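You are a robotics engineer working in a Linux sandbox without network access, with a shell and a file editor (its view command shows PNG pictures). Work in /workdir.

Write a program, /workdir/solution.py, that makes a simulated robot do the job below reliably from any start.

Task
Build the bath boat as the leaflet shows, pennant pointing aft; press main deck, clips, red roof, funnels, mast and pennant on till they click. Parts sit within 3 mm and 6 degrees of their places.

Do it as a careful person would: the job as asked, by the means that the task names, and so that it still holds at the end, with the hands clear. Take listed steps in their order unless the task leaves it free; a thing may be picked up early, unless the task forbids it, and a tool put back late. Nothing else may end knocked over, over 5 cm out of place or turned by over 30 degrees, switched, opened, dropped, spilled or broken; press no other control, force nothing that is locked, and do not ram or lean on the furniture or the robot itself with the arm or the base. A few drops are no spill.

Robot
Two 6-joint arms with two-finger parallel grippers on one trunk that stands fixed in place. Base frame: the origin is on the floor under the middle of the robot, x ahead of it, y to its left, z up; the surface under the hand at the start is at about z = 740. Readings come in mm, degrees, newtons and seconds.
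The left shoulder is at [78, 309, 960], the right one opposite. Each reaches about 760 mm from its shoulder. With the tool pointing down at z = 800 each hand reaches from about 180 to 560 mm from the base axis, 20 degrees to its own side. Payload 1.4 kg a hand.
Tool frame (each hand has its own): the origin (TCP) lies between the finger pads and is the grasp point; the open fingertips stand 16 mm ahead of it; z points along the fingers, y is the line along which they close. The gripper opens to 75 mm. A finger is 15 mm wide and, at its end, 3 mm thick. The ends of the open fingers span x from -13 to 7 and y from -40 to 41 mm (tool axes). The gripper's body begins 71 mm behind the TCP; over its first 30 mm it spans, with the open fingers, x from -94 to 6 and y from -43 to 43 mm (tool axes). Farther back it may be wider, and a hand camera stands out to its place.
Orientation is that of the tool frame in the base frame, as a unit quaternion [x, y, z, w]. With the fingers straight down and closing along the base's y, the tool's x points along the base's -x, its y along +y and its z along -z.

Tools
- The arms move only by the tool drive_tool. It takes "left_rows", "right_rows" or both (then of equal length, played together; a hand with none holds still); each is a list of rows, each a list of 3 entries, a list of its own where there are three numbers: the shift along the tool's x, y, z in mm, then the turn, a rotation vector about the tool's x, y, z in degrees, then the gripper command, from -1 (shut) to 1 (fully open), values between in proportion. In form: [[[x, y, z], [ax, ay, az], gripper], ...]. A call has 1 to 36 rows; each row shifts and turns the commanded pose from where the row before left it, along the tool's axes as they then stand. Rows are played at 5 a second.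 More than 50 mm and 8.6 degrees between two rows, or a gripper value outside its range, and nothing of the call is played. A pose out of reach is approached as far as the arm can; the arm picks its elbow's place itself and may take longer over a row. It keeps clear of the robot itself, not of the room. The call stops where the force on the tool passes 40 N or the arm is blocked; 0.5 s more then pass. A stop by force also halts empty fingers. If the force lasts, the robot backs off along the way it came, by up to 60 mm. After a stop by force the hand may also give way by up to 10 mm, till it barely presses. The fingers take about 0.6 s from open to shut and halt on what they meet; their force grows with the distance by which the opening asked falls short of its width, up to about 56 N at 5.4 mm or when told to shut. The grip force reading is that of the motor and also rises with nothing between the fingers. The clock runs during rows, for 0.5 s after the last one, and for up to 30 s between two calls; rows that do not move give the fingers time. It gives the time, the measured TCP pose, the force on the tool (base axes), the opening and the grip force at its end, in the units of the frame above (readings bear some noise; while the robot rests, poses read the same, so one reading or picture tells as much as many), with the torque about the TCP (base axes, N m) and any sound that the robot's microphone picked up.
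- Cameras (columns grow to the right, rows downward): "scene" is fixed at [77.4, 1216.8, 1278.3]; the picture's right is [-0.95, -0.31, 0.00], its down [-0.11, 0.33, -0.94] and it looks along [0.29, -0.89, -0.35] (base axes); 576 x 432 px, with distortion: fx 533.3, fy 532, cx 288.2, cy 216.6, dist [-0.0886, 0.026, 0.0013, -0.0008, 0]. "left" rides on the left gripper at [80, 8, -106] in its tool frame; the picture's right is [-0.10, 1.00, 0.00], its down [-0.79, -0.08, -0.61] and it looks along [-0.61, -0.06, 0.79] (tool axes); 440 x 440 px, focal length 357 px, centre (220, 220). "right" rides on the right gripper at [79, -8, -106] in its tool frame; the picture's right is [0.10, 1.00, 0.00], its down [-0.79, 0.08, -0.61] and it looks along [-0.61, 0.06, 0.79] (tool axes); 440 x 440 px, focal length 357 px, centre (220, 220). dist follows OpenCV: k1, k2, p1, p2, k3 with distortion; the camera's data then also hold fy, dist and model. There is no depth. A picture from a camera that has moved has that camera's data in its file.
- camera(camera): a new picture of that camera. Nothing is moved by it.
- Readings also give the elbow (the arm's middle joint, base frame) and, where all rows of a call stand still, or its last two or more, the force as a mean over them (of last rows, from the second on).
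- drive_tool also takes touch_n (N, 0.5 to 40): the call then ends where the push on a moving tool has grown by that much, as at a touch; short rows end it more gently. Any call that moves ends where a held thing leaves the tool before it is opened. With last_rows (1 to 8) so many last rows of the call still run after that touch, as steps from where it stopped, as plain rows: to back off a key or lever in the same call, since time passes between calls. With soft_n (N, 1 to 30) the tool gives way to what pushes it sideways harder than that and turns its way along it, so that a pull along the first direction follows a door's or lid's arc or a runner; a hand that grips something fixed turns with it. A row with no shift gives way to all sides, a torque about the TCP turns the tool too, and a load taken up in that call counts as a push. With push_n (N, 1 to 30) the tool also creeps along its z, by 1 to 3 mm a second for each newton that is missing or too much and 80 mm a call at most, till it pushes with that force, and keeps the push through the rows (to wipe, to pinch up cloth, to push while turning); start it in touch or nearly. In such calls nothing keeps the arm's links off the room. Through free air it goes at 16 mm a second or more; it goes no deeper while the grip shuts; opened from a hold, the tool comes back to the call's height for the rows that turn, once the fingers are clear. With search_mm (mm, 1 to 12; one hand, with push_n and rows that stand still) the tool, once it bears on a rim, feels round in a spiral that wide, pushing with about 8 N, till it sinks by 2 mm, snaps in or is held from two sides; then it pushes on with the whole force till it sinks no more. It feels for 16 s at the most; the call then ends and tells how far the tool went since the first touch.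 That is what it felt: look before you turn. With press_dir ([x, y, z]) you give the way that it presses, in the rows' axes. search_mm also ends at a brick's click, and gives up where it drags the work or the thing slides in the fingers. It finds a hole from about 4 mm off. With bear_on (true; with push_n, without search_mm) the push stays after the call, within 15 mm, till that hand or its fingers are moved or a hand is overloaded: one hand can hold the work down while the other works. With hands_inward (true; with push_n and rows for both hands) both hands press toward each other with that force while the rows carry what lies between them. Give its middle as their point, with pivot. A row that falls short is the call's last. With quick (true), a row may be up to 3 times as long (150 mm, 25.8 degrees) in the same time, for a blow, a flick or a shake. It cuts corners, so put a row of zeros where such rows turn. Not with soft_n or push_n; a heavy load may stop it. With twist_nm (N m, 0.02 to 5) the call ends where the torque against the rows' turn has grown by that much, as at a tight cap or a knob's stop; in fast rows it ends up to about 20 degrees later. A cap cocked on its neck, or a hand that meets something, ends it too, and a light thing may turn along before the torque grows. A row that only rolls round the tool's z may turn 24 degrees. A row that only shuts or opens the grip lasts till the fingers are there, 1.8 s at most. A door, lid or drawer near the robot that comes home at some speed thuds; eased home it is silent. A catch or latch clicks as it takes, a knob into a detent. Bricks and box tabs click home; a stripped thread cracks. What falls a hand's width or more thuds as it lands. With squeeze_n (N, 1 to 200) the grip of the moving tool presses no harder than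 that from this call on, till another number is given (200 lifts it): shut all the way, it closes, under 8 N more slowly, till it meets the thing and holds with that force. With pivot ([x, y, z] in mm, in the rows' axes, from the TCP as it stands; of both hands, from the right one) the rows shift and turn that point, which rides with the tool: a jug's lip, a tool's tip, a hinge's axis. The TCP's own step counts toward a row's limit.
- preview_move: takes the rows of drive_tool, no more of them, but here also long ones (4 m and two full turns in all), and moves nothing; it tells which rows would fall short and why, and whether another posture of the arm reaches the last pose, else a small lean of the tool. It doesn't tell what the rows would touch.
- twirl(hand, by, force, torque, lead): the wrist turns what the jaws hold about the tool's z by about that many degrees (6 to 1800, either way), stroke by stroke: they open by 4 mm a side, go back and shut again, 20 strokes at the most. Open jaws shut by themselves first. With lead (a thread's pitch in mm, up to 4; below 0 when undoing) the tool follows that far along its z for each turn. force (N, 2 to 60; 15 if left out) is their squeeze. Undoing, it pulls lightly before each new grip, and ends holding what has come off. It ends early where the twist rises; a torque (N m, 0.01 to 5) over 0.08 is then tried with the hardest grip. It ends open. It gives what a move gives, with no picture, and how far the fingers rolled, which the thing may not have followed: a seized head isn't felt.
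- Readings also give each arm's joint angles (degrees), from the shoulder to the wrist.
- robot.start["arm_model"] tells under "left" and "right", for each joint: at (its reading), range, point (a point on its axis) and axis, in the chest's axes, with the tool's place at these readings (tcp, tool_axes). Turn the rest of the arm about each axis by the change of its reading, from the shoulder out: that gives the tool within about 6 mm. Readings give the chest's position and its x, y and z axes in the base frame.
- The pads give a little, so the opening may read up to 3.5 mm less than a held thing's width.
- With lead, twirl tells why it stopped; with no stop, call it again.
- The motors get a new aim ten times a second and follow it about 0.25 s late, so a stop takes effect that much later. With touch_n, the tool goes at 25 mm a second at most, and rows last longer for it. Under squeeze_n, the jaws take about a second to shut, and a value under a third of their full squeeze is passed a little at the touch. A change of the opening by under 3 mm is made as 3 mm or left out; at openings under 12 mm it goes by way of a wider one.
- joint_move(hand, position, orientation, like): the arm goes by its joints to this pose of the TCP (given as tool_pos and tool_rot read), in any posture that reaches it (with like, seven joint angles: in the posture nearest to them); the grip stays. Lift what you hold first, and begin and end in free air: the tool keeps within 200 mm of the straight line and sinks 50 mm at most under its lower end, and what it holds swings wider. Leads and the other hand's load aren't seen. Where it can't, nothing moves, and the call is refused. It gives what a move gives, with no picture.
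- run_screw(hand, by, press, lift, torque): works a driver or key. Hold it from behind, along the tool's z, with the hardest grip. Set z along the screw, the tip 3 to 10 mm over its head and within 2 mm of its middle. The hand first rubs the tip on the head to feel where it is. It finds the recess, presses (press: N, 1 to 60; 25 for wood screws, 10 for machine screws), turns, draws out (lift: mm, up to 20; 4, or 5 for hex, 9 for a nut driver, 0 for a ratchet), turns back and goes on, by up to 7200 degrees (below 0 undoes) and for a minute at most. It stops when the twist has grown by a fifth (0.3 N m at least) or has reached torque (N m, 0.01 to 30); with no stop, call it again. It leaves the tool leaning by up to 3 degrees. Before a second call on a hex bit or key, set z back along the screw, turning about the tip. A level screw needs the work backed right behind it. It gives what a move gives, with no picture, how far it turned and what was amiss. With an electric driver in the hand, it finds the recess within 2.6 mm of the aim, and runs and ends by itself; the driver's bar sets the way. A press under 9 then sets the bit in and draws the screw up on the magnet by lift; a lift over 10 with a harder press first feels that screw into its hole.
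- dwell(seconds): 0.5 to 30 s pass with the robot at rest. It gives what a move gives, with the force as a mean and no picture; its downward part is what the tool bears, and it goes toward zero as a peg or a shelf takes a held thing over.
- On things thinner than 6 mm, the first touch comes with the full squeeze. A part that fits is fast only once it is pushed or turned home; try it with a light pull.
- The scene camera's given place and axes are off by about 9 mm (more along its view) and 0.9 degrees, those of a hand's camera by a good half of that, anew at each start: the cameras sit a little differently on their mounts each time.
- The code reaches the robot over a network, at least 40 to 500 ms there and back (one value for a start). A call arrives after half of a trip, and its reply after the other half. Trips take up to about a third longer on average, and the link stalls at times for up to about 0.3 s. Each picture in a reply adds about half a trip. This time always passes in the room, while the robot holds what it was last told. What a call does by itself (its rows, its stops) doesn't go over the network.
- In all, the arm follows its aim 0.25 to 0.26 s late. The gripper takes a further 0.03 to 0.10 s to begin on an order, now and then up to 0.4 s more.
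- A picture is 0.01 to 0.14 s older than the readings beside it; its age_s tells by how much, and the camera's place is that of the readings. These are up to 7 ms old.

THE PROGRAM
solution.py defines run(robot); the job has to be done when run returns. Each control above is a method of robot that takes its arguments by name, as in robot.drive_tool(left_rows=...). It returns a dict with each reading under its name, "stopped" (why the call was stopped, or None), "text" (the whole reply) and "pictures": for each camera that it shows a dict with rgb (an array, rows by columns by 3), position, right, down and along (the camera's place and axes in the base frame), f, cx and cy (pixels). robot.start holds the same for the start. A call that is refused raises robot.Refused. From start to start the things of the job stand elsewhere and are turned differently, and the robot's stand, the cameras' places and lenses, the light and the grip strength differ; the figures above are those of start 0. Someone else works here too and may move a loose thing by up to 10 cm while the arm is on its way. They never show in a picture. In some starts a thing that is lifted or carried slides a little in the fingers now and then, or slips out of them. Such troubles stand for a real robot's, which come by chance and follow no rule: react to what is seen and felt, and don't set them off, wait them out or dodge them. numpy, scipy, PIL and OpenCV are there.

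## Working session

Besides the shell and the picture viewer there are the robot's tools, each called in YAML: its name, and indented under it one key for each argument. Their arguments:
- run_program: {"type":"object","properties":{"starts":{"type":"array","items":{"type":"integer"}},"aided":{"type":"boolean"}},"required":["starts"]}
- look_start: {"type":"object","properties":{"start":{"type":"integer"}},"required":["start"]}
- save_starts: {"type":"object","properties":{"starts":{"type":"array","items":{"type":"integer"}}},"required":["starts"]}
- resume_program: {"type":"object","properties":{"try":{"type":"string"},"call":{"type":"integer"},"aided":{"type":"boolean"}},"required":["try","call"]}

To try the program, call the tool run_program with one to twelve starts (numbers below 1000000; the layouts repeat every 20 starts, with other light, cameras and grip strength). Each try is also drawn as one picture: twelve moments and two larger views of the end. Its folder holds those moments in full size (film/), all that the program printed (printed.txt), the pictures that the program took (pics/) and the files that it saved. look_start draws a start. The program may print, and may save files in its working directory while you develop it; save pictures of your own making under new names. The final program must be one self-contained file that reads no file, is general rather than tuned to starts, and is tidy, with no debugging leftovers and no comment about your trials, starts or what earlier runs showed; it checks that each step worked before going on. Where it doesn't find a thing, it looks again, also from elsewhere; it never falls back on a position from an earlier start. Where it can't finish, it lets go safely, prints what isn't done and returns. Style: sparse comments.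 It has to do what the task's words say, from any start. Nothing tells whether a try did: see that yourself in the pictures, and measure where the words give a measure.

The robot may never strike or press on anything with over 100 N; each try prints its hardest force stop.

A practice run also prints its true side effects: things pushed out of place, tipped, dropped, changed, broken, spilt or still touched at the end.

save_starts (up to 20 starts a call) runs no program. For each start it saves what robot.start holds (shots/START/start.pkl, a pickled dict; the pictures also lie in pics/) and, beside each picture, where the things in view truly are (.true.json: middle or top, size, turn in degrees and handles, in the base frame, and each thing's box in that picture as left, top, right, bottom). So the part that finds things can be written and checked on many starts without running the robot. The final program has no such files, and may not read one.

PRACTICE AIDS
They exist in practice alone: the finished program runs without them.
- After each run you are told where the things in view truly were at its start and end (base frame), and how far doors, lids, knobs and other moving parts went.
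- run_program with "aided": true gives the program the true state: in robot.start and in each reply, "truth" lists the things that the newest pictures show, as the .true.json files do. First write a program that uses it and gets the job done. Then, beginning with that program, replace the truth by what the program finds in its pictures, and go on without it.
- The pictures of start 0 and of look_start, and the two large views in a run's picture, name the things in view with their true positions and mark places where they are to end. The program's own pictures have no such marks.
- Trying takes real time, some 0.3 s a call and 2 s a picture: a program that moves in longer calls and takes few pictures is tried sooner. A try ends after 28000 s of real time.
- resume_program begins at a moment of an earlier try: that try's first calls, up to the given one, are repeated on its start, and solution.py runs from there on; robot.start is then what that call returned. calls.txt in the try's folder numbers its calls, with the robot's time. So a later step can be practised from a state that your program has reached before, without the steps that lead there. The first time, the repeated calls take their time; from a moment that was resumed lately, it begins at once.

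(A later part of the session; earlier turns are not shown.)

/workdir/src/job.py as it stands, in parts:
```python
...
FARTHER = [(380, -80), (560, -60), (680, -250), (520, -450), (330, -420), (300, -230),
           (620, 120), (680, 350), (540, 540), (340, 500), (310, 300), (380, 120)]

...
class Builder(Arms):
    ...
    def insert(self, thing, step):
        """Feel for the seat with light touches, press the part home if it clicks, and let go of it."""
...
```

```bash
cd /workdir; cat dev/cover.py dev/hook.py dev/mk.py dev/exp_fallen.py dev/p.py dev/q.sh dev/v.py
```

```text
import sys; sys.argv=['x','20']; exec(open('/workdir/dev/turn.py').read())
import cv2
xs,ys=np.meshgrid(np.arange(160,800,8),np.arange(-600,620,8)); P=np.c_[xs.ravel(),ys.ravel(),np.full(xs.size,755)].astype(float)
cnt=np.zeros(len(P))
for t in w.things:
    if t.parent is TABLE_TOP and t is not w.hull: t.trust=1
for spot in SURVEY['left']+SURVEY['right']+FARTHER:
    h=min(hands,key=lambda h:norm(BASES[h.side][:2]-spot)); T=viewpoint(w,h,np.r_[spot,TRAY],270)
    if T is None: print('no view',spot); continue
    C=inv(T@h.mount); ok=np.ones(len(P),bool)
    for d in ((20,0,0),(-20,0,0),(0,20,0),(0,-20,0)):
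        X=apply(C,P+d); uv=project(X); ok&=in_frame(uv)&(X[:,2]<420)&(X[:,2]>0)&(cast(uv,{'g':(gripper_shape(75),inv(h.mount))})[0]>1e4)
    cnt+=ok
G=cnt.reshape(xs.shape)
for i in range(xs.shape[1]-1,-1,-4): print('%4d '%xs[0,i]+''.join(' .:oO#######'[int(c)] for c in G[::-2,i]))
print('     y from 616 to -600, 16 per char')

# ---- debug hooks (dev only)
import pickle, time as _time, traceback, os, sys, zlib
np.set_printoptions(precision=1, suppress=True, linewidth=200, sign=' ')
LOG = []; PUSH = []; NOTES = []
CALLS = [0]
_out = open('debug.txt', 'w')
def say(*a):
    print(*a, file=_out); _out.flush()
_print = print
def print(*a, **k):
    if 'file' in k: return _print(*a, **k)
    NOTES.append('%d %s' % (CALLS[0], ' '.join(map(str, a)))); say('!!!!!', CALLS[0], *a)
def _rel(b, hand):
    t = b.load(hand)
    st = getattr(b, 'dbg_step', None)
    if t and st and t.kind == st[1] and st[2] in b.named:
        T = inv(b.named[st[2]].pose @ at(*st[3])) @ t.pose
        if norm(T[:3, 3]) < 60:
            return 'rel %s' % np.r_[T[:3, 3], Rotation.from_matrix(T[:3, :3]).as_euler('zyx', degrees=True)[::-1]]
    return ''
TRUTH = []
class _Robot:
    def __init__(s, r): s.r = r; s.start = r.start; s.Refused = r.Refused
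    def __getattr__(s, k):
        f = getattr(s.r, k)
        def g(**kw):
            CALLS[0] += 1
            r = f(**kw)
            if r.get('truth') and k == 'camera': TRUTH.append((CALLS[0], r['truth']))
            if CALLS[0] == 3: say(list(r))
            if k == 'camera' and r.get('heard'): say(CALLS[0], 'heard at picture', r['heard'])
            if r.get('heard') and 'snap' not in r['heard']: NOTES.append('%d heard %s' % (CALLS[0], r['heard'][:60]))
            return r
        return g
_play, _look, _pic = Arms.play, Arms.look, Arms.picture
def play(self, hand, aims, grip=None, *a, **kw):
    p0 = hand.pose
    try:
        return _play(self, hand, aims, grip, *a, **kw)
    finally:
        r = self.reply; s = hand.side
        if hand in self.aims: PUSH.append((s, self.aims[hand], hand.read, r.get(s + '_mean force', r[s + '_contact_force']), r[s + '_wrist_torque'], CALLS[0]))
        say('%4d  %s d%s e%s F%s o%.1f %s %s %s %s' % (CALLS[0], s[0], (hand.pose[:3, 3] - p0[:3, 3]), (hand.read[:3, 3] - aims[-1][:3, 3]) if aims else '', np.array(r.get(s + '_mean force', r[s + '_contact_force'])).round().astype(int), r[s + '_opening'],
          'T' if kw.get('touching') else '', _rel(self, hand), 'stopped:' + r['stopped'][:150] if r['stopped'] else '', {k: v for k, v in r.items() if not k.startswith(('left', 'right', 'chest', 'text', 'time_s', 'stopped', 'pictures', 'truth')) or 'reach' in k} or ''))
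        if r['stopped']: NOTES.append('%d stop %s' % (CALLS[0], r['stopped'][:70]))
_log = open('log.pkl', 'wb')
def flush():
    if LOG and LOG[-1]: pickle.dump(LOG[-1], _log); _log.flush(); LOG[-1] = None
def picture(self, hand):
    p = _pic(self, hand); flush()
    LOG.append(dict(call=CALLS[0], side=hand.side, rgb=cv2.imencode('.png', p)[1], before=zlib.compress(pickle.dumps(self.world), 1)))
    return p
def look(self, hand, suspects=()):
    t0 = _time.process_time(); load = self.load(hand); l0 = load.local if load else None; w = self.world; n0 = len(LOG)
    lost = {t for t in w.things if not t.trust}; old = {t: t.pose for t in w.known()}
    v = _look(self, hand, suspects)
    LOG[-1].update(things={t.key: (t.kind, t.pose) for t in w.known()}, C=hand.pose @ hand.mount, mount=hand.mount, opening=hand.opening, seen={t.key: f.score for t, f in v.seen.items()}, missed=[t.key for t in v.missed],
                   step=getattr(self, 'dbg_step', None) and tuple(self.dbg_step), read=hand.read, held=[t.key for t in w.things if t.parent is hand], warmth=np.median(hand.warmth), suspects=[t.key for t in suspects])
    slip = untwist(inv(at(*FINGERTIP)) @ load.local @ inv(l0) @ at(*FINGERTIP)) if load and load.parent is hand else None
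    moved = ['%s%s' % (t.key, (t.pose - old[t])[:3, 3]) for t in v.seen if t in old and t.parent is TABLE_TOP and norm((t.pose - old[t])[:3, 3]) > 8]
    found = [t.key for t in lost if t.trust]; st = getattr(self, 'dbg_step', None)
    own = ['own%s' % untwist(inv(at(*st[3])) @ t.local) for t in suspects if t.placed and st]
    say('%4d LOOK#%d%s %s %s MISS%s %s %s %s %s %s %.1fs' % (CALLS[0], len(LOG) - 1, '+' * (len(LOG) - n0 - 1), hand.side[0], ' '.join('%s:%d' % (t.key.split()[0][:5], f.score * 100) for t, f in v.seen.items()), [t.key for t in v.missed],
        'slip%s' % slip if slip is not None and norm(slip) > 0.8 else '', _rel(self, hand), 'FOUND%s' % found if found else '', 'MOVED%s' % moved if moved else '', ' '.join(own), _time.process_time() - t0))
    if slip is not None and norm(slip) > 3: NOTES.append('%d slip %s %s' % (CALLS[0], load.kind, slip))
    if moved and CALLS[0] > 45: NOTES.append('%d moved %s' % (CALLS[0], moved))
    return v
Arms.play, Arms.look, Arms.picture = play, look, picture
_fit = Builder.fit_part
def fit_part(self, step, *a, **kw):
    if step[0] == STOP_AT: raise KeyboardInterrupt
    self.dbg_step = step
    pickle.dump({k: v for k, v in self.__dict__.items() if k != 'robot' and k != 'reply'} | {'reply': {k: v for k, v in self.reply.items() if k != 'pictures'}}, open('ck_%d.pkl' % CALLS[0], 'wb'))
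    say('=====', step[0], 'call', CALLS[0], 't', self.reply['time_s'])
    r = _fit(self, step, *a, **kw)
    if step[0] in self.named:
        e = untwist(inv(at(*step[3])) @ self.named[step[0]].local)
        say('   PLACED', step[0], e, 'click', self.clicked, 'hull', self.world.hull.pose[:3, 3], round(yaw_of(self.world.hull.pose), 1))
        if norm(e[:3]) > 2.4: NOTES.append('%d off %s %s' % (CALLS[0], step[0], e))
    return r
Builder.fit_part = fit_part
_plan = cheapest
Thing.fallen = False; Builder.tried = []; Builder.troubles = 0; Grasp.stopover = False
def cheapest(world, thing, *a, **kw):
    t0 = _time.process_time(); g = _plan(world, thing, *a, **kw)
    if g: say('   grasp', thing.key, g.hand.side, 'yaw', round(yaw_of((thing.pose @ g.hold)[:3, :3] @ DOWN)), 'pitch', round(np.degrees(np.arcsin(-(thing.pose @ g.hold)[2, 0]))), '->', round(np.degrees(np.arcsin(-(g.goal @ g.hold)[2, 0]))), 'spin', g.spin, 'at', apply(g.hold, FINGERTIP), 'cost %.1f' % g.cost, 'thing', thing.pose[:3, 3], round(yaw_of(thing.pose), 1), 'down', -thing.pose[2, :3], *(('goal', g.goal[:3, 3], -g.goal[2, :3]) if tilt_of(thing.pose) > 45 else ()), '%.1fs' % (_time.process_time() - t0))
    else: say('   grasp NONE', thing.key, thing.pose[:3, 3], -thing.pose[2, :3])
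    return g
def run(robot):
    b = Builder.__new__(Builder) if RESUME else Builder(_Robot(robot)); b.robot = _Robot(robot); t0 = _time.time()
    try:
        if RESUME:
            b.__dict__.update(pickle.load(open(RESUME, 'rb'))); CALLS[0] = int(RESUME.split('_')[-1][:-4])
            b.note(robot.start if 'left_tool_rot' in robot.start else b.reply)
            experiment(b) if 'experiment' in globals() else b.assemble()
        else:
            b.build()
    except KeyboardInterrupt:
        pass
    except Exception:
        print(traceback.format_exc()[-700:])
    flush(); pickle.dump(PUSH, open('push.pkl', 'wb')); pickle.dump(TRUTH, open('truth.pkl', 'wb'))
    _print('\n'.join(n[:140] if 'File' not in n else n for n in NOTES[:16])); _print('named', len(b.named), 'calls', CALLS[0], 'looks', len(LOG), 'real %.0f' % (_time.time() - t0), 'cpu %.0f' % _time.process_time())
"""mk.py [final] [stop=name] [resume=path] [exp=file] : builds ../solution.py"""
import sys,re
a=dict(x.split('=',1) if '=' in x else (x,1) for x in sys.argv[1:])
mods=['geo','vis','parts','kin','world','plan','job']
out=''
for m in mods:
    s=open(f'/workdir/src/{m}.py').read()
    s=re.sub(r'^from (%s) import \*\n'%'|'.join(mods),'',s,flags=re.M).strip('\n')
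    out+=s+'\n\n\n'
out=out.rstrip('\n')+'\n'
if 'final' not in a:
    out+=f"\nSTOP_AT={a.get('stop')!r}\nRESUME={a.get('resume')!r}\nSAVE_WORLD={'save' in a}\n"+open('/workdir/dev/hook.py').read()
    out+='''
import sys as _sys, types as _types
_m = _types.ModuleType('solmod'); _m.__dict__.update(globals()); _sys.modules['solmod'] = _m
for _c in [v for v in list(globals().values()) if isinstance(v, type) and v.__module__ == Builder.__module__]: _c.__module__ = 'solmod'
Frame.__reduce__ = lambda s: 'TABLE_TOP'
Thing.__getstate__ = lambda s: {k: v for k, v in s.__dict__.items() if k != 'shape'}
Thing.__setstate__ = lambda s, d: s.__dict__.update(d, shape=SHAPES[d['kind']])
'''
    if 'exp' in a: out+=open(a['exp']).read()
open('/workdir/solution.py','w').write(out)
compile(out,'solution.py','exec')

def experiment(b):
    for t in b.world.things:
        if t.kind == 'cabin': t.fallen = True
    b.assemble()
"""p.py run [from-pattern] [to-pattern] [all]: compact view of a printed log"""
import sys,glob,re
f=glob.glob(f'/workdir/runs/{sys.argv[1]}'+('' if '_' in sys.argv[1] else '*')+'/debug.txt')[0]; a=sys.argv[2:]; full='all' in a; a=[x for x in a if x!='all']
on=not a
for l in open(f):
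    l=l.rstrip()
    if not on and re.search(a[0],l): on=True
    elif on and len(a)>1 and re.search(a[1],l): break
    if not on or not l: continue
    if not full and re.match(r' *\d+  [lr] d',l) and ' T ' not in l+' ' and 'heard' not in l and 'stopped' not in l: continue
    print(re.sub(r'\[ ','[',re.sub(r' +',' ',l)).replace('MISS[] ','')[:230])
#!/bin/bash
# q.sh RUN from to : contact rows, own poses and troubles only
python3 /workdir/dev/p.py "$1" "$2" "$3" $4 | sed -E 's/LOOK#([0-9]+)\+? ([lr]) .* (slip|rel|own)/LOOK#\1 \2 \3/' | grep -vE 'rel \[[-0-9. ]+ [-0-9.]+ [2-9][0-9]\.' | grep -E ' T( |$)|rel|own|grasp|PLACED|SKIP|!!!|heard|stopped|=====' | cut -c1-165
"""v.py run looks... [s=size] [c=cols] [z=x,y,half] [raw] : montage of logged looks"""
import sys; sys.path.insert(0,'/workdir/src'); sys.path.insert(0,'/workdir/dev')
import pickle,glob
from dbg import *
o=dict(x.split('=') if '=' in x else (x,1) for x in sys.argv[2:] if not x[0].isdigit()); ids=[]
for x in sys.argv[2:]:
    if x[0].isdigit(): ids+=list(range(int(x.split('-')[0]),int(x.split('-')[-1])+1))
L=load_log(sys.argv[1]); ims=[]
crop=tuple(map(int,o['z'].split(','))) if 'z' in o else None
for i in ids:
    l=L[i]; rgb=cv2.imdecode(l['rgb'],1); scene={}
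    if 'C' in l and 'raw' not in o: scene={'gripper':(gripper_shape(l['opening']),inv(l['mount'])),**{k:(SHAPES[kind],inv(l['C'])@T) for k,(kind,T) in l['things'].items()}}
    size=int(o.get('s',380)); im=draw_scene(scene,rgb,max(1,round(size/(2*crop[2] if crop else 440))),l.get('seen',()),l.get('missed',()),crop)
    im=cv2.resize(im,(size,size),interpolation=cv2.INTER_AREA); cv2.putText(im,str(i),(4,18),0,.6,(255,255,0),2); ims.append(im)
montage(ims,int(o.get('c',4)),'/tmp/m.png')
```

```bash
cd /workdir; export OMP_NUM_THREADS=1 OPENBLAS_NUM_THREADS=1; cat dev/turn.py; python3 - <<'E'
import sys; sys.path.insert(0,'/workdir/dev'); from ed import *
sub('job',"""(620, 120), (680, 350), (540, 540), (340, 500), (310, 300), (380, 120)]""","""(620, 120), (680, 350), (540, 540), (340, 500), (310, 300), (380, 120),
           (240, 50), (240, 200), (240, -100), (260, 420), (260, -420)]""")
E
python3 dev/cover.py
```

```text
import sys,time,pickle,types
sys.path.insert(0,'/workdir/src')
import job; from job import *
import numpy as np
np.set_printoptions(precision=1,suppress=True,linewidth=200)
m=types.ModuleType('solmod'); m.__dict__.update(job.__dict__); sys.modules['solmod']=m
Thing.__setstate__ = lambda s, d: s.__dict__.update(d, shape=SHAPES[d['kind']]); Thing.fallen=False
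ck=pickle.load(open('/workdir/runs/034_start49/ck_252.pkl','rb')); w=ck['world']; hands=ck['hands']
def show(g,t):
    return '%s pitch %d->%d at %s goal %s down %s cost %.1f'%(g.hand.side,np.degrees(np.arcsin(-(t.pose@g.hold)[2,0])),np.degrees(np.arcsin(-(g.goal@g.hold)[2,0])),apply(g.hold,FINGERTIP).round(),g.goal[:3,3].round(),-g.goal[2,:3],g.cost)
for kind in sys.argv[2:]:
    t=[t for t in w.things if t.kind==kind][0]; home=t.parent,t.local; c=t.centre if t.parent is TABLE_TOP else np.array([430,400,0.])
    t.fallen=True; t.parent=TABLE_TOP
    for way in ways_to_lie(t)[1:]:
        t.local=at(c[0],c[1],2.3,float(sys.argv[1]))@way[0][0]
        print(kind,'down',-t.pose[2,:3])
        for k in range(5):
            if tilt_of(t.pose)<45: break
            t0=time.time(); g=cheapest(w,t,grasps_to_turn(free_spots(w,t),hands,t))
            if not g: print('    NONE %.1fs'%(time.time()-t0)); break
            print('    ',show(g,t),'%.1fs'%(time.time()-t0))
            d=t.shape.falls_on(-g.goal[2,:3])*[1,kind in SYMMETRY,1]
            R=Rotation.align_vectors([-UP],[g.goal[:3,:3]@d])[0].as_matrix()@g.goal[:3,:3]
            t.local=t.shape.laid(R,np.r_[apply(g.goal,t.shape.centre)[:2],TABLE])
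    t.parent,t.local=home
if 0:
    pass
 792      ....   :o::.::::.::.:... .....     ....     ::::.....  ..:::            
 760       :::::.oo::.::::o:ooo..  ....::.....:.::::...:::..:::::.:::             
 728   ...  :::oOO:::.:::ooo:oo:.. .::::::o:... .:::ooo:::..:::oo:::. .... .      
 696 ::....  ::oOOo:::::oooo:o:..:::::::OOo:::.. .ooO#oo::...:Oo::::  ...::...... 
 664 .::::.  .:oo#Oo:OOOooO::o:..oo::.:oooOOoooo::.:oo#OOo:.:ooOo::. ...:::.....  
 632 ...ooooo:oOO#OoooOOO#Ooooooooo:..::ooooOOOOO::ooOOOOoooOOO#oo:::.::::.....   
 600 ....ooooooOooo:::ooOo::::ooOoo:.::O::ooooOoooooOoo:o:::ooooooo::.:::.....    
 568 .....ooooooO#o:::oOOo:::::::::oOO#ooO#Oo:.::ooooO#oo:::.:ooooooo:::...:.     
 536 ..:::::::::oOo. ..:::.... .:.:::Ooo##OOOO:.:oOOoO:::.   :::::::..:::::.. ....
 504 ooo:::.::...oo::oooO:::::o.:.:::oooOO##OOOO:...:::oooo ::o..:::..:ooo:::::.. 
 472 ::o::::...:::o::ooOO:::::::::....OOoooO#Ooo. :oooo:oooo::oo.....::oO::::::   
 440 ...:::ooo:Oo:o::ooOO:o::::::o::o::.:OoO:.::::oOoooo:ooo::ooo:...::oo::::.    
 408 ..:::oooooOOO:.  ooo:o:::::::ooo::o::.::..:oo:##Ooo::::..:oOo.:::oo:::::.... 
 376   .::::::::oo:. .:::.::.  .oOoo::ooOo#ooOOoooO:oo......   ooo....:::::.....  
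 344  ....:::::::ooo::::::::...:::o:oOO#O#oOO##O:::...:........ooo:.::::::::......
 312 ......:::::.:::::::::::::::::.::OOOoOOOoooOOo:o:o::.......:oo:::::::::::...  
 280 :::...:......::::::o::::::::...::..o::::oo::Ooooo::.......:......:::::...    
 248   .:............... ............:...:::ooo::..::::....     ................. 
 216     ..........         ..........::::::..........               ..........   
 184       ....                .......:o:::::::::...                     ....     
     y from 616 to -600, 16 per char
```

```bash
cd /workdir; ls runs/034_start49/ | head -40; python3 dev/mk.py resume=/workdir/runs/034_start49/ck_267.pkl exp=dev/exp_fallen.py stop='sun deck'
```

```text
calls.txt
ck_105.pkl
ck_138.pkl
ck_165.pkl
ck_209.pkl
ck_252.pkl
ck_267.pkl
ck_34.pkl
ck_389.pkl
ck_500.pkl
ck_620.pkl
ck_743.pkl
ck_76.pkl
ck_863.pkl
debug.txt
film.png
printed.txt
push.pkl
solution.py
truth.pkl
```

resume_program:
  try: "034_start49"
  call: 267

```text
start 49: the program ran to its end; ended at 506 s after 117 calls; force stops 0; side effects: none; picture: runs/038_start49/film.png
truly, at the start (base frame, mm): boat hull middle [555.0, 66.0, 762.0], turned -87.0 degrees; clockwork motor middle [423.0, 365.0, 757.0], turned -90.0 degrees; paddle wheel middle [450.0, 272.0, 775.0], turned -90.0 degrees; saloon cabin middle [500.0, 450.0, 760.0], turned -90.0 degrees; sun deck middle [645.0, -170.0, 757.0], turned -90.0 degrees; wheelhouse middle [645.0, -265.0, 758.0], turned -90.0 degrees; life ring middle [570.0, -340.0, 749.0], turned -90.0 degrees; funnel crown middle [495.0, -150.0, 752.0], turned -90.0 degrees; funnel crown middle [495.0, -210.0, 752.0], turned -90.0 degrees; blue sailor middle [423.0, -330.0, 767.0], turned -90.0 degrees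; green sailor middle [423.0, -160.0, 767.0], turned -90.0 degrees; orange sailor middle [423.0, -245.0, 767.0], turned -90.0 degrees; boat deck middle [627.0, 363.0, 755.0], turned -90.0 degrees; axle clip middle [530.0, 385.0, 756.0], turned -90.0 degrees; axle clip middle [530.0, 325.0, 756.0], turned -90.0 degrees; wheelhouse roof middle [645.0, -340.0, 751.0], turned -90.0 degrees
truly, at the end (base frame, mm): boat hull middle [365.0, 47.0, 762.0], turned -89.0 degrees; paddle wheel middle [362.0, 173.0, 770.0], turned -89.0 degrees; saloon cabin middle [365.0, 57.0, 794.0], turned -89.0 degrees; sun deck middle [645.0, -170.0, 757.0], turned -90.0 degrees; wheelhouse middle [645.0, -265.0, 758.0], turned -90.0 degrees; life ring middle [570.0, -340.0, 749.0], turned -90.0 degrees; funnel crown middle [495.0, -150.0, 752.0], turned -90.0 degrees; funnel crown middle [495.0, -210.0, 752.0], turned -90.0 degrees; blue sailor middle [423.0, -330.0, 767.0], turned -90.0 degrees; green sailor middle [423.0, -160.0, 767.0], turned -90.0 degrees; orange sailor middle [423.0, -245.0, 767.0], turned -90.0 degrees; boat deck middle [365.0, 26.0, 785.0], turned -89.0 degrees; axle clip middle [402.0, 175.0, 784.0], turned -88.0 degrees; axle clip middle [322.0, 174.0, 784.0], turned -89.0 degrees; wheelhouse roof middle [645.0, -340.0, 751.0], turned -90.0 degrees; funnel middle [570.0, -150.0, 778.0], turned -90.0 degrees
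368 slip cabin [-3.9 -0.  -1.1  0.4 -0.2 -0. ]
named 8 calls 384 looks 43 real 208 cpu 53
```

```bash
cd /workdir; python3 dev/p.py 038_start49 | cut -c1-200 | head -90
```

```text
===== cabin call 267 t 315.3
 269 LOOK#0 l MISS['cabin 7'] 1.0s
 271 LOOK#1 l 1.2s
 273 LOOK#2 l 0.4s
 275 LOOK#3 l 0.6s
 277 LOOK#4 l 0.5s
 279 LOOK#5 l 0.7s
 281 LOOK#6 l 1.3s
 283 LOOK#7 l hull:80 wheel:77 clip:86 0.4s
 285 LOOK#8 l 0.3s
 287 LOOK#9 l 0.3s
 289 LOOK#10 l 1.5s
 291 LOOK#11 l 0.3s
 293 LOOK#12 l hull:77 wheel:85 deck:89 clip:70 clip:73 1.7s
 295 LOOK#13 l 2.5s
 297 LOOK#14 l 0.7s
 299 LOOK#15 l sun:89 1.5s
 301 LOOK#16 l hull:73 deck:76 wheel:83 sun:90 clip:82 clip:72 green:77 1.9s
 303 LOOK#17 l hull:99 deck:45 funne:88 funne:89 0.6s
 305 LOOK#18 l hull:80 deck:85 wheel:84 clip:67 clip:74 funne:96 2.1s
 307 LOOK#19 l hull:86 deck:81 funne:95 mast:95 green:81 orang:78 blue:83 cabin:51 FOUND['cabin 7'] 2.5s
 309 LOOK#20 l hull:83 deck:81 funne:94 funne:96 green:81 orang:86 blue:94 2.6s
 311 LOOK#21 l hull:87 deck:79 wheel:61 sun:93 funne:99 funne:97 clip:49 0.8s
 313 LOOK#22 l hull:82 deck:80 green:87 orang:80 blue:95 cabin:74 FOUND['cabin 7'] 1.6s
 grasp cabin 7 left yaw -82 pitch 31 -> -50 spin 0 at [0.5 -0. 15.9] cost 30.2 thing [255.7 60.4 771.3] -12.9 down [-0. -0. 1.] goal [294.7 404.2 783.1] [1. -0. 0.2] 4.3s
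 316 LOOK#23 l hull:76 deck:69 cabin:77 mast:84 crown:84 crown:91 0.7s
 319 LOOK#24 l hull:55 deck:83 cabin:74 1.4s
 323 LOOK#25 l cabin:75 hull:65 deck:68 mast:86 crown:86 0.7s
 325 LOOK#26 l cabin:59 0.4s
 327 LOOK#27 l cabin:57 0.3s
 329 l d[-0.3 -1.2 -7.2] e[-0.1 -1.1 2.3] F[-1 0 2] o47.6 T
 330 l d[0.5 0.4 -0.5] e F[0 0 1] o62.4 T
 334 LOOK#28 l cabin:80 FOUND['cabin 7'] 1.9s
 grasp cabin 7 left yaw -69 pitch -36 -> 50 spin 0 at [3.3 0. 12.7] cost 9.2 thing [293.6 411.7 780.1] -69.2 down [1. 0. 0.] goal [540.2 51.3 743.3] [0.1 -0. -1. ] 2.4s
 337 LOOK#29 l cabin:80 0.3s
 340 LOOK#30 l cabin:70 0.3s
 344 LOOK#31 l cabin:65 slip[-0.4 0. -0.6 0. 1.5 0.2] 0.3s
 346 LOOK#32 l cabin:71 hull:66 deck:65 sun:76 funne:94 wheel:80 green:90 roof:78 crown:90 0.6s
 348 LOOK#33 l cabin:71 hull:54 sun:60 wheel:66 roof:66 0.6s
 351 l d[0.1 0.7 -8.4] e[-0.2 -0.2 0.2] F[-4 0 1] o47.6 T
 352 l d[0.8 1. -0.6] e F[-5 1 1] o62.8 T
 356 LOOK#34 l sun:87 funne:88 wheel:79 funne:89 roof:73 cabin:87 FOUND['cabin 7'] 2.0s
 grasp cabin 7 right yaw 83 pitch 40 -> 40 spin 0 at [0. 0. 13.] cost 6.5 thing [539.4 48. 739.9] -97.3 down [0. -0. -1.] 0.2s
 359 LOOK#35 r hull:73 cabin:98 wheel:59 clip:66 0.5s
 361 LOOK#36 r hull:68 cabin:57 wheel:80 clip:62 0.5s
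 364 LOOK#37 r hull:69 cabin:49 wheel:73 clip:66 0.6s
 368 LOOK#38 r cabin:41 hull:60 wheel:62 clip:59 slip[-3.9 -0. -1.1 0.4 -0.2 -0. ] 0.9s
 370 LOOK#39 r cabin:50 hull:94 deck:54 slip[0.5 0. 0.1 -0.1 -0.6 0. ] rel [-0.3 -2.1 52.8 -0.1 0.2 0.7] 0.6s
 372 LOOK#40 r cabin:36 hull:90 deck:39 rel [1.3 -0.2 21.5 0.3 0.5 0.2] 1.7s
 377 r d[0.1 1.1 -5.6] e[-0. 1.1 1.6] F[0 -1 1] o47.6 T rel [-0.8 -0.1 11.7 0. 0.7 0.1]
 378 r d[0.4 -1.4 -10.7] e[0.4 -0.3 3.9] F[0 0 1] o47.6 T rel [0.5 0.5 1. 0. 0.7 -0.1]
 379 LOOK#41 r cabin:33 hull:87 deck:47 rel [-0.2 -0.2 0.7 -0. 0.6 -0. ] 2.1s
 380 r d[1.6 0.1 0.7] e[1.6 0.2 1.2] F[0 0 -2] o47.6 T rel [-0.3 1.4 1.4 -0.1 0.7 0. ]
 381 r d[-0.1 0.6 0.7] e F[0 0 -1] o62.8 T
 384 LOOK#42 r hull:92 deck:45 cabin:44 wheel:52 clip:73 clip:64 own[-0.2 0.3 -0.1 0.2 0.1 0.1] 0.7s
 PLACED cabin [-0.2 0.3 -0.1 0.2 0.1 0.1] click False hull [359.9 44.3 740.8] -89.1
```

```bash
cd /workdir; python3 dev/v.py 038_start49 22 25 28 34 37 38 40 42 s=380 c=4
```

```text
(no output)
```

View /tmp/m.png

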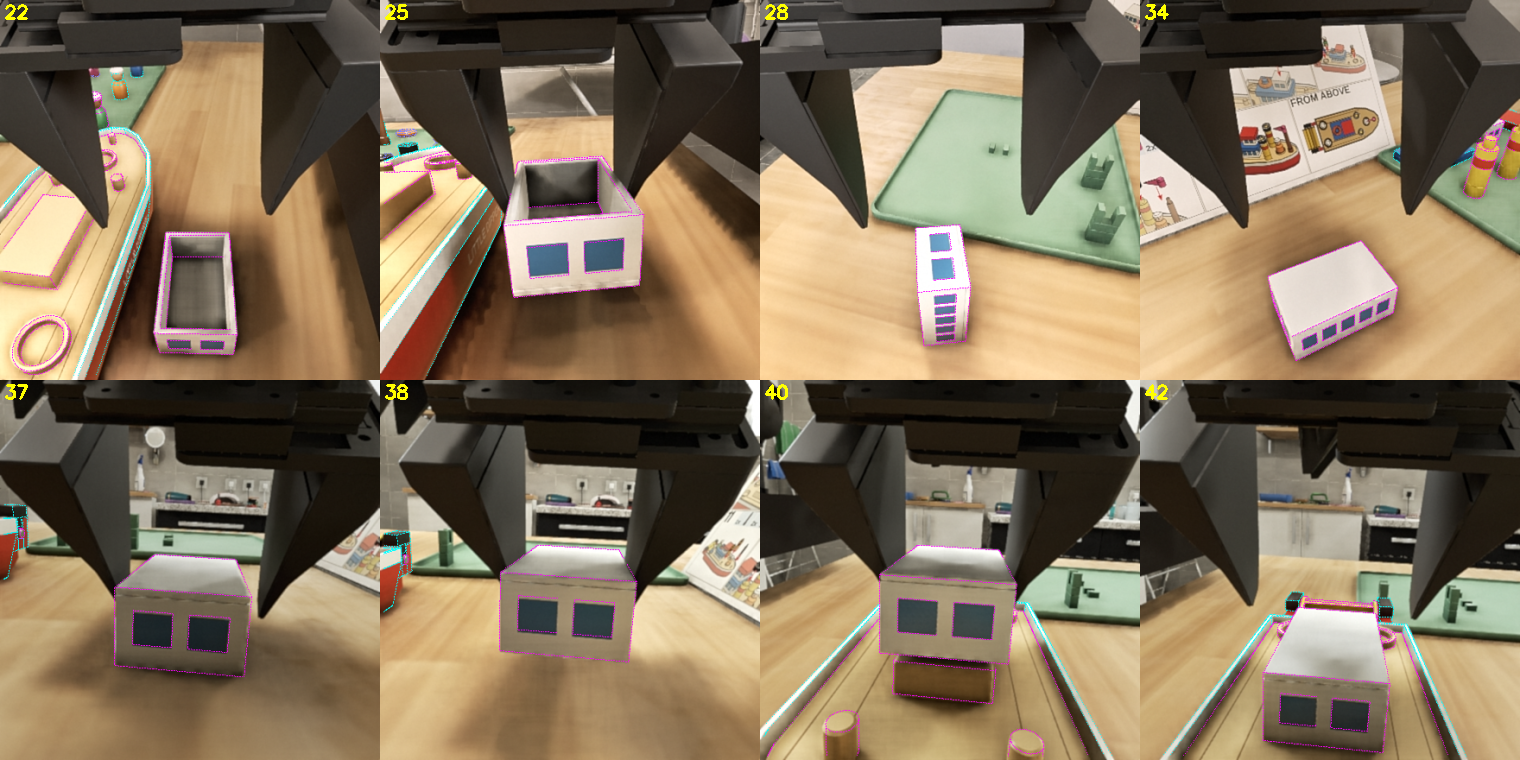

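```bash
cd /workdir; export OMP_NUM_THREADS=1 OPENBLAS_NUM_THREADS=1; time python3 dev/t8.py 015 2>&1 | tail -30 | cut -c1-200
```

```text
miss 0 false 0 ok 252 cpu/run 15, misses of trusted 0.00 err p50/90/max [4.2 6.7 8.5] trust 0.824
real	1m31.434s
user	2m52.858s
sys	0m2.016s
```

```bash
cd /workdir; python3 dev/mk.py
```

```text
(no output)
```

run_program:
  starts: [37,38,39,40,41,42,43,53]

```text
start 37: the program ran to its end; ended at 994 s after 739 calls; force stops 0; side effects: none; picture: runs/039_start37/film.png
truly, at the start (base frame, mm): boat hull middle [561.0, 54.0, 762.0], turned -83.0 degrees; ballast weight middle [423.0, 450.0, 755.0], turned -90.0 degrees; clockwork motor middle [423.0, 365.0, 757.0], turned -90.0 degrees; paddle wheel middle [450.0, 272.0, 775.0], turned -90.0 degrees; saloon cabin middle [500.0, 450.0, 760.0], turned -90.0 degrees; sun deck middle [645.0, -170.0, 757.0], turned -90.0 degrees; wheelhouse middle [645.0, -265.0, 758.0], turned -90.0 degrees; life ring middle [570.0, -340.0, 749.0], turned -90.0 degrees; funnel crown middle [495.0, -150.0, 752.0], turned -90.0 degrees; funnel crown middle [495.0, -210.0, 752.0], turned -90.0 degrees; blue sailor middle [423.0, -330.0, 767.0], turned -90.0 degrees; green sailor middle [423.0, -160.0, 767.0], turned -90.0 degrees; orange sailor middle [423.0, -245.0, 767.0], turned -90.0 degrees; boat deck middle [627.0, 363.0, 755.0], turned -90.0 degrees; axle clip middle [530.0, 385.0, 756.0], turned -90.0 degrees; axle clip middle [530.0, 325.0, 756.0], turned -90.0 degrees
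truly, at the end (base frame, mm): boat hull middle [356.0, 46.0, 762.0], turned -88.0 degrees; paddle wheel middle [352.0, 173.0, 770.0], turned -89.0 degrees; saloon cabin middle [356.0, 57.0, 794.0], turned -88.0 degrees; sun deck middle [356.0, 57.0, 816.0], turned -88.0 degrees; wheelhouse middle [357.0, 38.0, 829.0], turned -88.0 degrees; life ring middle [356.0, 80.0, 820.0], turned -87.0 degrees; funnel crown middle [386.0, -8.0, 842.0], turned -88.0 degrees; funnel crown middle [330.0, -9.0, 842.0], turned -88.0 degrees; blue sailor middle [326.0, 121.0, 801.0], turned -88.0 degrees; green sailor middle [382.0, 123.0, 801.0], turned -87.0 degrees; orange sailor middle [359.0, -41.0, 801.0], turned -88.0 degrees; boat deck middle [357.0, 25.0, 785.0], turned -88.0 degrees; axle clip middle [393.0, 175.0, 784.0], turned -88.0 degrees; axle clip middle [313.0, 172.0, 784.0], turned -89.0 degrees; wheelhouse roof middle [357.0, 38.0, 843.0], turned -89.0 degrees; funnel middle [386.0, -8.0, 812.0], turned -88.0 degrees
229 heard pop
369 moved ['roof 11[-1.8  1.4 -8.3]']
441 slip green sailor [-3.4  0.1  1.6 -0.  -1.5  0. ]
504 Trouble: the mast is not where it was
507 moved ['mast 15[ 8.   0.5  4.4]', 'funnel 16[ 22.6   4.5   0.2]']
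507 Trouble: the mast is not where it was
510 moved ['funnel 16[-22.4  -4.4  -0.2]']
510 Trouble: the mast is not where it was
739 The boat is built.
named 21 calls 739 looks 213 real 1518 cpu 226

start 38: the program ran to its end; ended at 1104 s after 728 calls; force stops 0; side effects: none; picture: runs/039_start38/film.png
truly, at the start (base frame, mm): boat hull middle [514.0, 57.0, 762.0], turned -86.0 degrees; ballast weight middle [438.0, 450.0, 755.0], turned -91.0 degrees; clockwork motor middle [437.0, 365.0, 757.0], turned -91.0 degrees; paddle wheel middle [463.0, 272.0, 775.0], turned -91.0 degrees; saloon cabin middle [515.0, 449.0, 760.0], turned -91.0 degrees; sun deck middle [653.0, -173.0, 757.0], turned -91.0 degrees; wheelhouse middle [652.0, -268.0, 758.0], turned -91.0 degrees; life ring middle [577.0, -342.0, 749.0], turned -91.0 degrees; funnel crown middle [504.0, -151.0, 752.0], turned -91.0 degrees; funnel crown middle [503.0, -211.0, 752.0], turned -91.0 degrees; blue sailor middle [429.0, -331.0, 767.0], turned -91.0 degrees; green sailor middle [431.0, -161.0, 767.0], turned -91.0 degrees; orange sailor middle [430.0, -246.0, 767.0], turned -91.0 degrees; boat deck middle [641.0, 361.0, 755.0], turned -91.0 degrees; axle clip middle [544.0, 383.0, 756.0], turned -91.0 degrees; axle clip middle [544.0, 323.0, 756.0], turned -91.0 degrees
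truly, at the end (base frame, mm): boat hull middle [376.0, 39.0, 762.0], turned -89.0 degrees; paddle wheel middle [374.0, 166.0, 770.0], turned -89.0 degrees; saloon cabin middle [377.0, 49.0, 794.0], turned -89.0 degrees; sun deck middle [377.0, 49.0, 816.0], turned -89.0 degrees; wheelhouse middle [378.0, 29.0, 829.0], turned -89.0 degrees; life ring middle [377.0, 71.0, 820.0], turned -90.0 degrees; funnel crown middle [350.0, -16.0, 842.0], turned -89.0 degrees; funnel crown middle [406.0, -15.0, 842.0], turned -89.0 degrees; blue sailor middle [347.0, 114.0, 801.0], turned -89.0 degrees; green sailor middle [404.0, 116.0, 801.0], turned -88.0 degrees; orange sailor middle [378.0, -48.0, 801.0], turned -89.0 degrees; boat deck middle [377.0, 18.0, 785.0], turned -89.0 degrees; axle clip middle [414.0, 167.0, 784.0], turned -88.0 degrees; axle clip middle [334.0, 165.0, 784.0], turned -89.0 degrees; wheelhouse roof middle [378.0, 29.0, 843.0], turned -89.0 degrees; funnel middle [350.0, -16.0, 812.0], turned -89.0 degrees
120 moved ['hull 0[-100.6  -15.5   -0.4]']
120 Trouble: the hull is not where it was
123 moved ['hull 0[ 101.9   14.2    0.4]']
123 Trouble: the hull is not where it was
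728 The boat is built.
named 21 calls 728 looks 198 real 1512 cpu 168

start 39: the program ran to its end; ended at 1075 s after 705 calls; force stops 0; side effects: none; picture: runs/039_start39/film.png
truly, at the start (base frame, mm): boat hull middle [516.0, 52.0, 762.0], turned -90.0 degrees; clockwork motor middle [425.0, 363.0, 757.0], turned -89.0 degrees; paddle wheel middle [454.0, 271.0, 775.0], turned -89.0 degrees; saloon cabin middle [501.0, 449.0, 760.0], turned -89.0 degrees; sun deck middle [655.0, -168.0, 757.0], turned -89.0 degrees; wheelhouse middle [657.0, -263.0, 758.0], turned -89.0 degrees; life ring middle [583.0, -340.0, 749.0], turned -89.0 degrees; funnel crown middle [505.0, -151.0, 752.0], turned -89.0 degrees; funnel crown middle [506.0, -211.0, 752.0], turned -89.0 degrees; blue sailor middle [435.0, -332.0, 767.0], turned -89.0 degrees; green sailor middle [433.0, -162.0, 767.0], turned -89.0 degrees; orange sailor middle [434.0, -247.0, 767.0], turned -89.0 degrees; boat deck middle [630.0, 365.0, 755.0], turned -89.0 degrees; axle clip middle [532.0, 385.0, 756.0], turned -89.0 degrees; axle clip middle [533.0, 325.0, 756.0], turned -89.0 degrees; wheelhouse roof middle [658.0, -338.0, 751.0], turned -89.0 degrees
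truly, at the end (base frame, mm): boat hull middle [360.0, 51.0, 762.0], turned -89.0 degrees; paddle wheel middle [358.0, 180.0, 770.0], turned -89.0 degrees; saloon cabin middle [361.0, 61.0, 794.0], turned -89.0 degrees; sun deck middle [361.0, 61.0, 816.0], turned -89.0 degrees; wheelhouse middle [362.0, 42.0, 829.0], turned -89.0 degrees; life ring middle [361.0, 83.0, 820.0], turned -88.0 degrees; funnel crown middle [334.0, -4.0, 842.0], turned -88.0 degrees; funnel crown middle [389.0, -2.0, 842.0], turned -87.0 degrees; blue sailor middle [331.0, 127.0, 801.0], turned -87.0 degrees; green sailor middle [386.0, 128.0, 801.0], turned -88.0 degrees; orange sailor middle [362.0, -35.0, 801.0], turned -87.0 degrees; boat deck middle [361.0, 30.0, 785.0], turned -89.0 degrees; axle clip middle [317.0, 177.0, 784.0], turned -88.0 degrees; axle clip middle [397.0, 180.0, 784.0], turned -89.0 degrees; wheelhouse roof middle [362.0, 42.0, 843.0], turned -89.0 degrees; funnel middle [334.0, -4.0, 812.0], turned -85.0 degrees
449 slip green sailor [-2.9  0.   1.5 -0.1 -1.6  0. ]
705 The boat is built.
named 21 calls 705 looks 192 real 1535 cpu 195

start 40: the program ran to its end; ended at 934 s after 651 calls; force stops 0; side effects: none; picture: runs/039_start40/film.png
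truly, at the start (base frame, mm): boat hull middle [522.0, 53.0, 762.0], turned -91.0 degrees; ballast weight middle [423.0, 450.0, 755.0], turned -90.0 degrees; clockwork motor middle [423.0, 365.0, 757.0], turned -90.0 degrees; paddle wheel middle [450.0, 272.0, 775.0], turned -90.0 degrees; saloon cabin middle [500.0, 450.0, 760.0], turned -90.0 degrees; sun deck middle [645.0, -170.0, 757.0], turned -90.0 degrees; wheelhouse middle [645.0, -265.0, 758.0], turned -90.0 degrees; life ring middle [570.0, -340.0, 749.0], turned -90.0 degrees; funnel crown middle [495.0, -150.0, 752.0], turned -90.0 degrees; funnel crown middle [495.0, -210.0, 752.0], turned -90.0 degrees; blue sailor middle [423.0, -330.0, 767.0], turned -90.0 degrees; green sailor middle [423.0, -160.0, 767.0], turned -90.0 degrees; orange sailor middle [423.0, -245.0, 767.0], turned -90.0 degrees; boat deck middle [627.0, 363.0, 755.0], turned -90.0 degrees; axle clip middle [530.0, 385.0, 756.0], turned -90.0 degrees; axle clip middle [530.0, 325.0, 756.0], turned -90.0 degrees
truly, at the end (base frame, mm): boat hull middle [360.0, 45.0, 762.0], turned -89.0 degrees; paddle wheel middle [359.0, 173.0, 770.0], turned -88.0 degrees; saloon cabin middle [360.0, 55.0, 794.0], turned -89.0 degrees; sun deck middle [361.0, 56.0, 816.0], turned -89.0 degrees; wheelhouse middle [362.0, 36.0, 829.0], turned -89.0 degrees; life ring middle [361.0, 79.0, 820.0], turned -88.0 degrees; funnel crown middle [389.0, -9.0, 842.0], turned -89.0 degrees; funnel crown middle [333.0, -10.0, 842.0], turned -89.0 degrees; blue sailor middle [330.0, 122.0, 801.0], turned -88.0 degrees; green sailor middle [387.0, 122.0, 801.0], turned -89.0 degrees; orange sailor middle [361.0, -41.0, 801.0], turned -89.0 degrees;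 boat deck middle [360.0, 24.0, 785.0], turned -89.0 degrees; axle clip middle [318.0, 172.0, 784.0], turned -89.0 degrees; axle clip middle [398.0, 173.0, 784.0], turned -88.0 degrees; wheelhouse roof middle [362.0, 36.0, 843.0], turned -90.0 degrees; funnel middle [333.0, -10.0, 812.0], turned -88.0 degrees
651 The boat is built.
named 21 calls 651 looks 189 real 1368 cpu 202

start 41: the program ran to its end; ended at 1033 s after 654 calls; force stops 0; side effects: none; picture: runs/039_start41/film.png
truly, at the start (base frame, mm): boat hull middle [532.0, 59.0, 762.0], turned -88.0 degrees; ballast weight middle [423.0, 450.0, 755.0], turned -90.0 degrees; clockwork motor middle [423.0, 365.0, 757.0], turned -90.0 degrees; paddle wheel middle [450.0, 272.0, 775.0], turned -90.0 degrees; saloon cabin middle [500.0, 450.0, 760.0], turned -90.0 degrees; sun deck middle [645.0, -170.0, 757.0], turned -90.0 degrees; wheelhouse middle [645.0, -265.0, 758.0], turned -90.0 degrees; life ring middle [570.0, -340.0, 749.0], turned -90.0 degrees; funnel crown middle [495.0, -150.0, 752.0], turned -90.0 degrees; funnel crown middle [495.0, -210.0, 752.0], turned -90.0 degrees; green sailor middle [423.0, -160.0, 767.0], turned -90.0 degrees; orange sailor middle [423.0, -245.0, 767.0], turned -90.0 degrees; boat deck middle [627.0, 363.0, 755.0], turned -90.0 degrees; axle clip middle [530.0, 385.0, 756.0], turned -90.0 degrees; axle clip middle [530.0, 325.0, 756.0], turned -90.0 degrees; wheelhouse roof middle [645.0, -340.0, 751.0], turned -90.0 degrees
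truly, at the end (base frame, mm): boat hull middle [364.0, 44.0, 762.0], turned -91.0 degrees; paddle wheel middle [366.0, 171.0, 770.0], turned -91.0 degrees; saloon cabin middle [364.0, 54.0, 794.0], turned -91.0 degrees; sun deck middle [365.0, 54.0, 816.0], turned -91.0 degrees; wheelhouse middle [364.0, 34.0, 829.0], turned -91.0 degrees; life ring middle [364.0, 77.0, 820.0], turned -91.0 degrees; funnel crown middle [335.0, -10.0, 842.0], turned -89.0 degrees; funnel crown middle [391.0, -12.0, 842.0], turned -90.0 degrees; blue sailor middle [337.0, 121.0, 801.0], turned -90.0 degrees; green sailor middle [393.0, 120.0, 801.0], turned -90.0 degrees; orange sailor middle [362.0, -43.0, 801.0], turned -91.0 degrees; boat deck middle [363.0, 23.0, 785.0], turned -91.0 degrees; axle clip middle [406.0, 171.0, 784.0], turned -91.0 degrees; axle clip middle [326.0, 172.0, 784.0], turned -92.0 degrees; wheelhouse roof middle [364.0, 34.0, 843.0], turned -91.0 degrees; funnel middle [335.0, -10.0, 812.0], turned -91.0 degrees
55 slip motor [-0.3  0.   0.3  0.1  4.1 -0.1]
654 The boat is built.
named 21 calls 654 looks 188 real 1443 cpu 177

start 42: the program ran to its end; ended at 999 s after 644 calls; force stops 0; side effects: none; picture: runs/039_start42/film.png
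truly, at the start (base frame, mm): boat hull middle [567.0, 56.0, 762.0], turned -96.0 degrees; ballast weight middle [423.0, 450.0, 755.0], turned -90.0 degrees; clockwork motor middle [423.0, 365.0, 757.0], turned -90.0 degrees; paddle wheel middle [450.0, 272.0, 775.0], turned -90.0 degrees; saloon cabin middle [500.0, 450.0, 760.0], turned -90.0 degrees; sun deck middle [645.0, -170.0, 757.0], turned -90.0 degrees; wheelhouse middle [645.0, -265.0, 758.0], turned -90.0 degrees; life ring middle [570.0, -340.0, 749.0], turned -90.0 degrees; funnel crown middle [495.0, -150.0, 752.0], turned -90.0 degrees; funnel crown middle [495.0, -210.0, 752.0], turned -90.0 degrees; blue sailor middle [423.0, -330.0, 767.0], turned -90.0 degrees; green sailor middle [423.0, -160.0, 767.0], turned -90.0 degrees; orange sailor middle [423.0, -245.0, 767.0], turned -90.0 degrees; boat deck middle [627.0, 363.0, 755.0], turned -90.0 degrees; axle clip middle [530.0, 385.0, 756.0], turned -90.0 degrees; axle clip middle [530.0, 325.0, 756.0], turned -90.0 degrees
truly, at the end (base frame, mm): boat hull middle [361.0, 46.0, 762.0], turned -90.0 degrees; paddle wheel middle [362.0, 173.0, 770.0], turned -89.0 degrees; saloon cabin middle [361.0, 56.0, 794.0], turned -90.0 degrees; sun deck middle [362.0, 56.0, 816.0], turned -90.0 degrees; wheelhouse middle [361.0, 36.0, 829.0], turned -90.0 degrees; life ring middle [362.0, 78.0, 820.0], turned -90.0 degrees; funnel crown middle [334.0, -9.0, 842.0], turned -90.0 degrees; funnel crown middle [389.0, -9.0, 842.0], turned -90.0 degrees; blue sailor middle [333.0, 121.0, 801.0], turned -90.0 degrees; green sailor middle [390.0, 122.0, 801.0], turned -90.0 degrees; orange sailor middle [361.0, -41.0, 801.0], turned -89.0 degrees; boat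 deck middle [361.0, 25.0, 785.0], turned -90.0 degrees; axle clip middle [321.0, 173.0, 784.0], turned -90.0 degrees; axle clip middle [401.0, 173.0, 784.0], turned -89.0 degrees; wheelhouse roof middle [361.0, 36.0, 843.0], turned -90.0 degrees; funnel middle [333.0, -9.0, 812.0], turned -90.0 degrees
37 Trouble: the hull is not where it was
406 slip green sailor [-2.2  0.1  1.5  0.1 -1.4 -0.1]
644 The boat is built.
named 21 calls 644 looks 189 real 1428 cpu 209

start 43: the program ran to its end; ended at 966 s after 654 calls; force stops 0; side effects: none; picture: runs/039_start43/film.png
truly, at the start (base frame, mm): boat hull middle [534.0, 57.0, 762.0], turned -90.0 degrees; ballast weight middle [423.0, 450.0, 755.0], turned -90.0 degrees; clockwork motor middle [423.0, 365.0, 757.0], turned -90.0 degrees; paddle wheel middle [450.0, 272.0, 775.0], turned -90.0 degrees; saloon cabin middle [500.0, 450.0, 760.0], turned -90.0 degrees; sun deck middle [645.0, -170.0, 757.0], turned -90.0 degrees; wheelhouse middle [645.0, -265.0, 758.0], turned -90.0 degrees; life ring middle [570.0, -340.0, 749.0], turned -90.0 degrees; funnel crown middle [495.0, -150.0, 752.0], turned -90.0 degrees; funnel crown middle [495.0, -210.0, 752.0], turned -90.0 degrees; blue sailor middle [423.0, -330.0, 767.0], turned -90.0 degrees; orange sailor middle [423.0, -245.0, 767.0], turned -90.0 degrees; boat deck middle [627.0, 363.0, 755.0], turned -90.0 degrees; axle clip middle [530.0, 385.0, 756.0], turned -90.0 degrees; axle clip middle [530.0, 325.0, 756.0], turned -90.0 degrees; wheelhouse roof middle [645.0, -340.0, 751.0], turned -90.0 degrees
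truly, at the end (base frame, mm): boat hull middle [366.0, 42.0, 762.0], turned -90.0 degrees; paddle wheel middle [367.0, 169.0, 770.0], turned -90.0 degrees; saloon cabin middle [367.0, 52.0, 794.0], turned -90.0 degrees; sun deck middle [367.0, 53.0, 816.0], turned -90.0 degrees; wheelhouse middle [368.0, 33.0, 829.0], turned -90.0 degrees; life ring middle [368.0, 75.0, 820.0], turned -89.0 degrees; funnel crown middle [339.0, -13.0, 842.0], turned -90.0 degrees; funnel crown middle [394.0, -13.0, 842.0], turned -90.0 degrees; blue sailor middle [338.0, 118.0, 801.0], turned -90.0 degrees; green sailor middle [394.0, 118.0, 801.0], turned -86.0 degrees; orange sailor middle [367.0, -44.0, 801.0], turned -90.0 degrees; boat deck middle [366.0, 21.0, 785.0], turned -90.0 degrees; axle clip middle [407.0, 169.0, 784.0], turned -90.0 degrees; wheelhouse roof middle [368.0, 33.0, 843.0], turned -90.0 degrees; funnel middle [338.0, -13.0, 812.0], turned -90.0 degrees; funnel middle [394.0, -13.0, 812.0], turned -90.0 degrees
411 slip green sailor [-2.4 -0.   1.4 -0.1 -1.6  0.1]
621 moved ['crown 19[ 49.6 -43.8  -0.5]']
621 Trouble: the crown is not where it was
654 The boat is built.
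named 21 calls 654 looks 191 real 1378 cpu 197

start 53: the program ran to its end; ended at 890 s after 641 calls; force stops 0; side effects: none; picture: runs/039_start53/film.png
truly, at the start (base frame, mm): boat hull middle [531.0, 55.0, 762.0], turned -91.0 degrees; ballast weight middle [416.0, 449.0, 755.0], turned -89.0 degrees; clockwork motor middle [418.0, 364.0, 757.0], turned -89.0 degrees; paddle wheel middle [448.0, 272.0, 775.0], turned -89.0 degrees; saloon cabin middle [493.0, 451.0, 760.0], turned -89.0 degrees; sun deck middle [654.0, -166.0, 757.0], turned -89.0 degrees; wheelhouse middle [656.0, -261.0, 758.0], turned -89.0 degrees; life ring middle [583.0, -337.0, 749.0], turned -89.0 degrees; funnel crown middle [503.0, -149.0, 752.0], turned -89.0 degrees; funnel crown middle [505.0, -209.0, 752.0], turned -89.0 degrees; blue sailor middle [436.0, -331.0, 767.0], turned -88.0 degrees; green sailor middle [432.0, -161.0, 767.0], turned -89.0 degrees; orange sailor middle [434.0, -246.0, 767.0], turned -88.0 degrees; boat deck middle [623.0, 367.0, 755.0], turned -89.0 degrees; axle clip middle [525.0, 386.0, 756.0], turned -89.0 degrees; axle clip middle [527.0, 326.0, 756.0], turned -89.0 degrees
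truly, at the end (base frame, mm): boat hull middle [352.0, 52.0, 762.0], turned -88.0 degrees; paddle wheel middle [347.0, 179.0, 770.0], turned -88.0 degrees; saloon cabin middle [352.0, 63.0, 794.0], turned -89.0 degrees; sun deck middle [353.0, 64.0, 816.0], turned -89.0 degrees; wheelhouse middle [353.0, 44.0, 829.0], turned -89.0 degrees; life ring middle [352.0, 87.0, 820.0], turned -57.0 degrees; funnel crown middle [326.0, -3.0, 842.0], turned -86.0 degrees; funnel crown middle [382.0, -2.0, 842.0], turned -88.0 degrees; blue sailor middle [322.0, 128.0, 801.0], turned -87.0 degrees; green sailor middle [378.0, 129.0, 801.0], turned -87.0 degrees; orange sailor middle [354.0, -35.0, 801.0], turned -87.0 degrees; boat deck middle [353.0, 31.0, 785.0], turned -88.0 degrees; axle clip middle [308.0, 179.0, 784.0], turned -88.0 degrees; axle clip middle [388.0, 181.0, 784.0], turned -87.0 degrees; wheelhouse roof middle [353.0, 44.0, 843.0], turned -89.0 degrees; funnel middle [326.0, -3.0, 812.0], turned -87.0 degrees
226 slip clip [-0.3  0.   0.4 -0.   6.7 -0.1]
641 The boat is built.
named 21 calls 641 looks 184 real 1313 cpu 198
```

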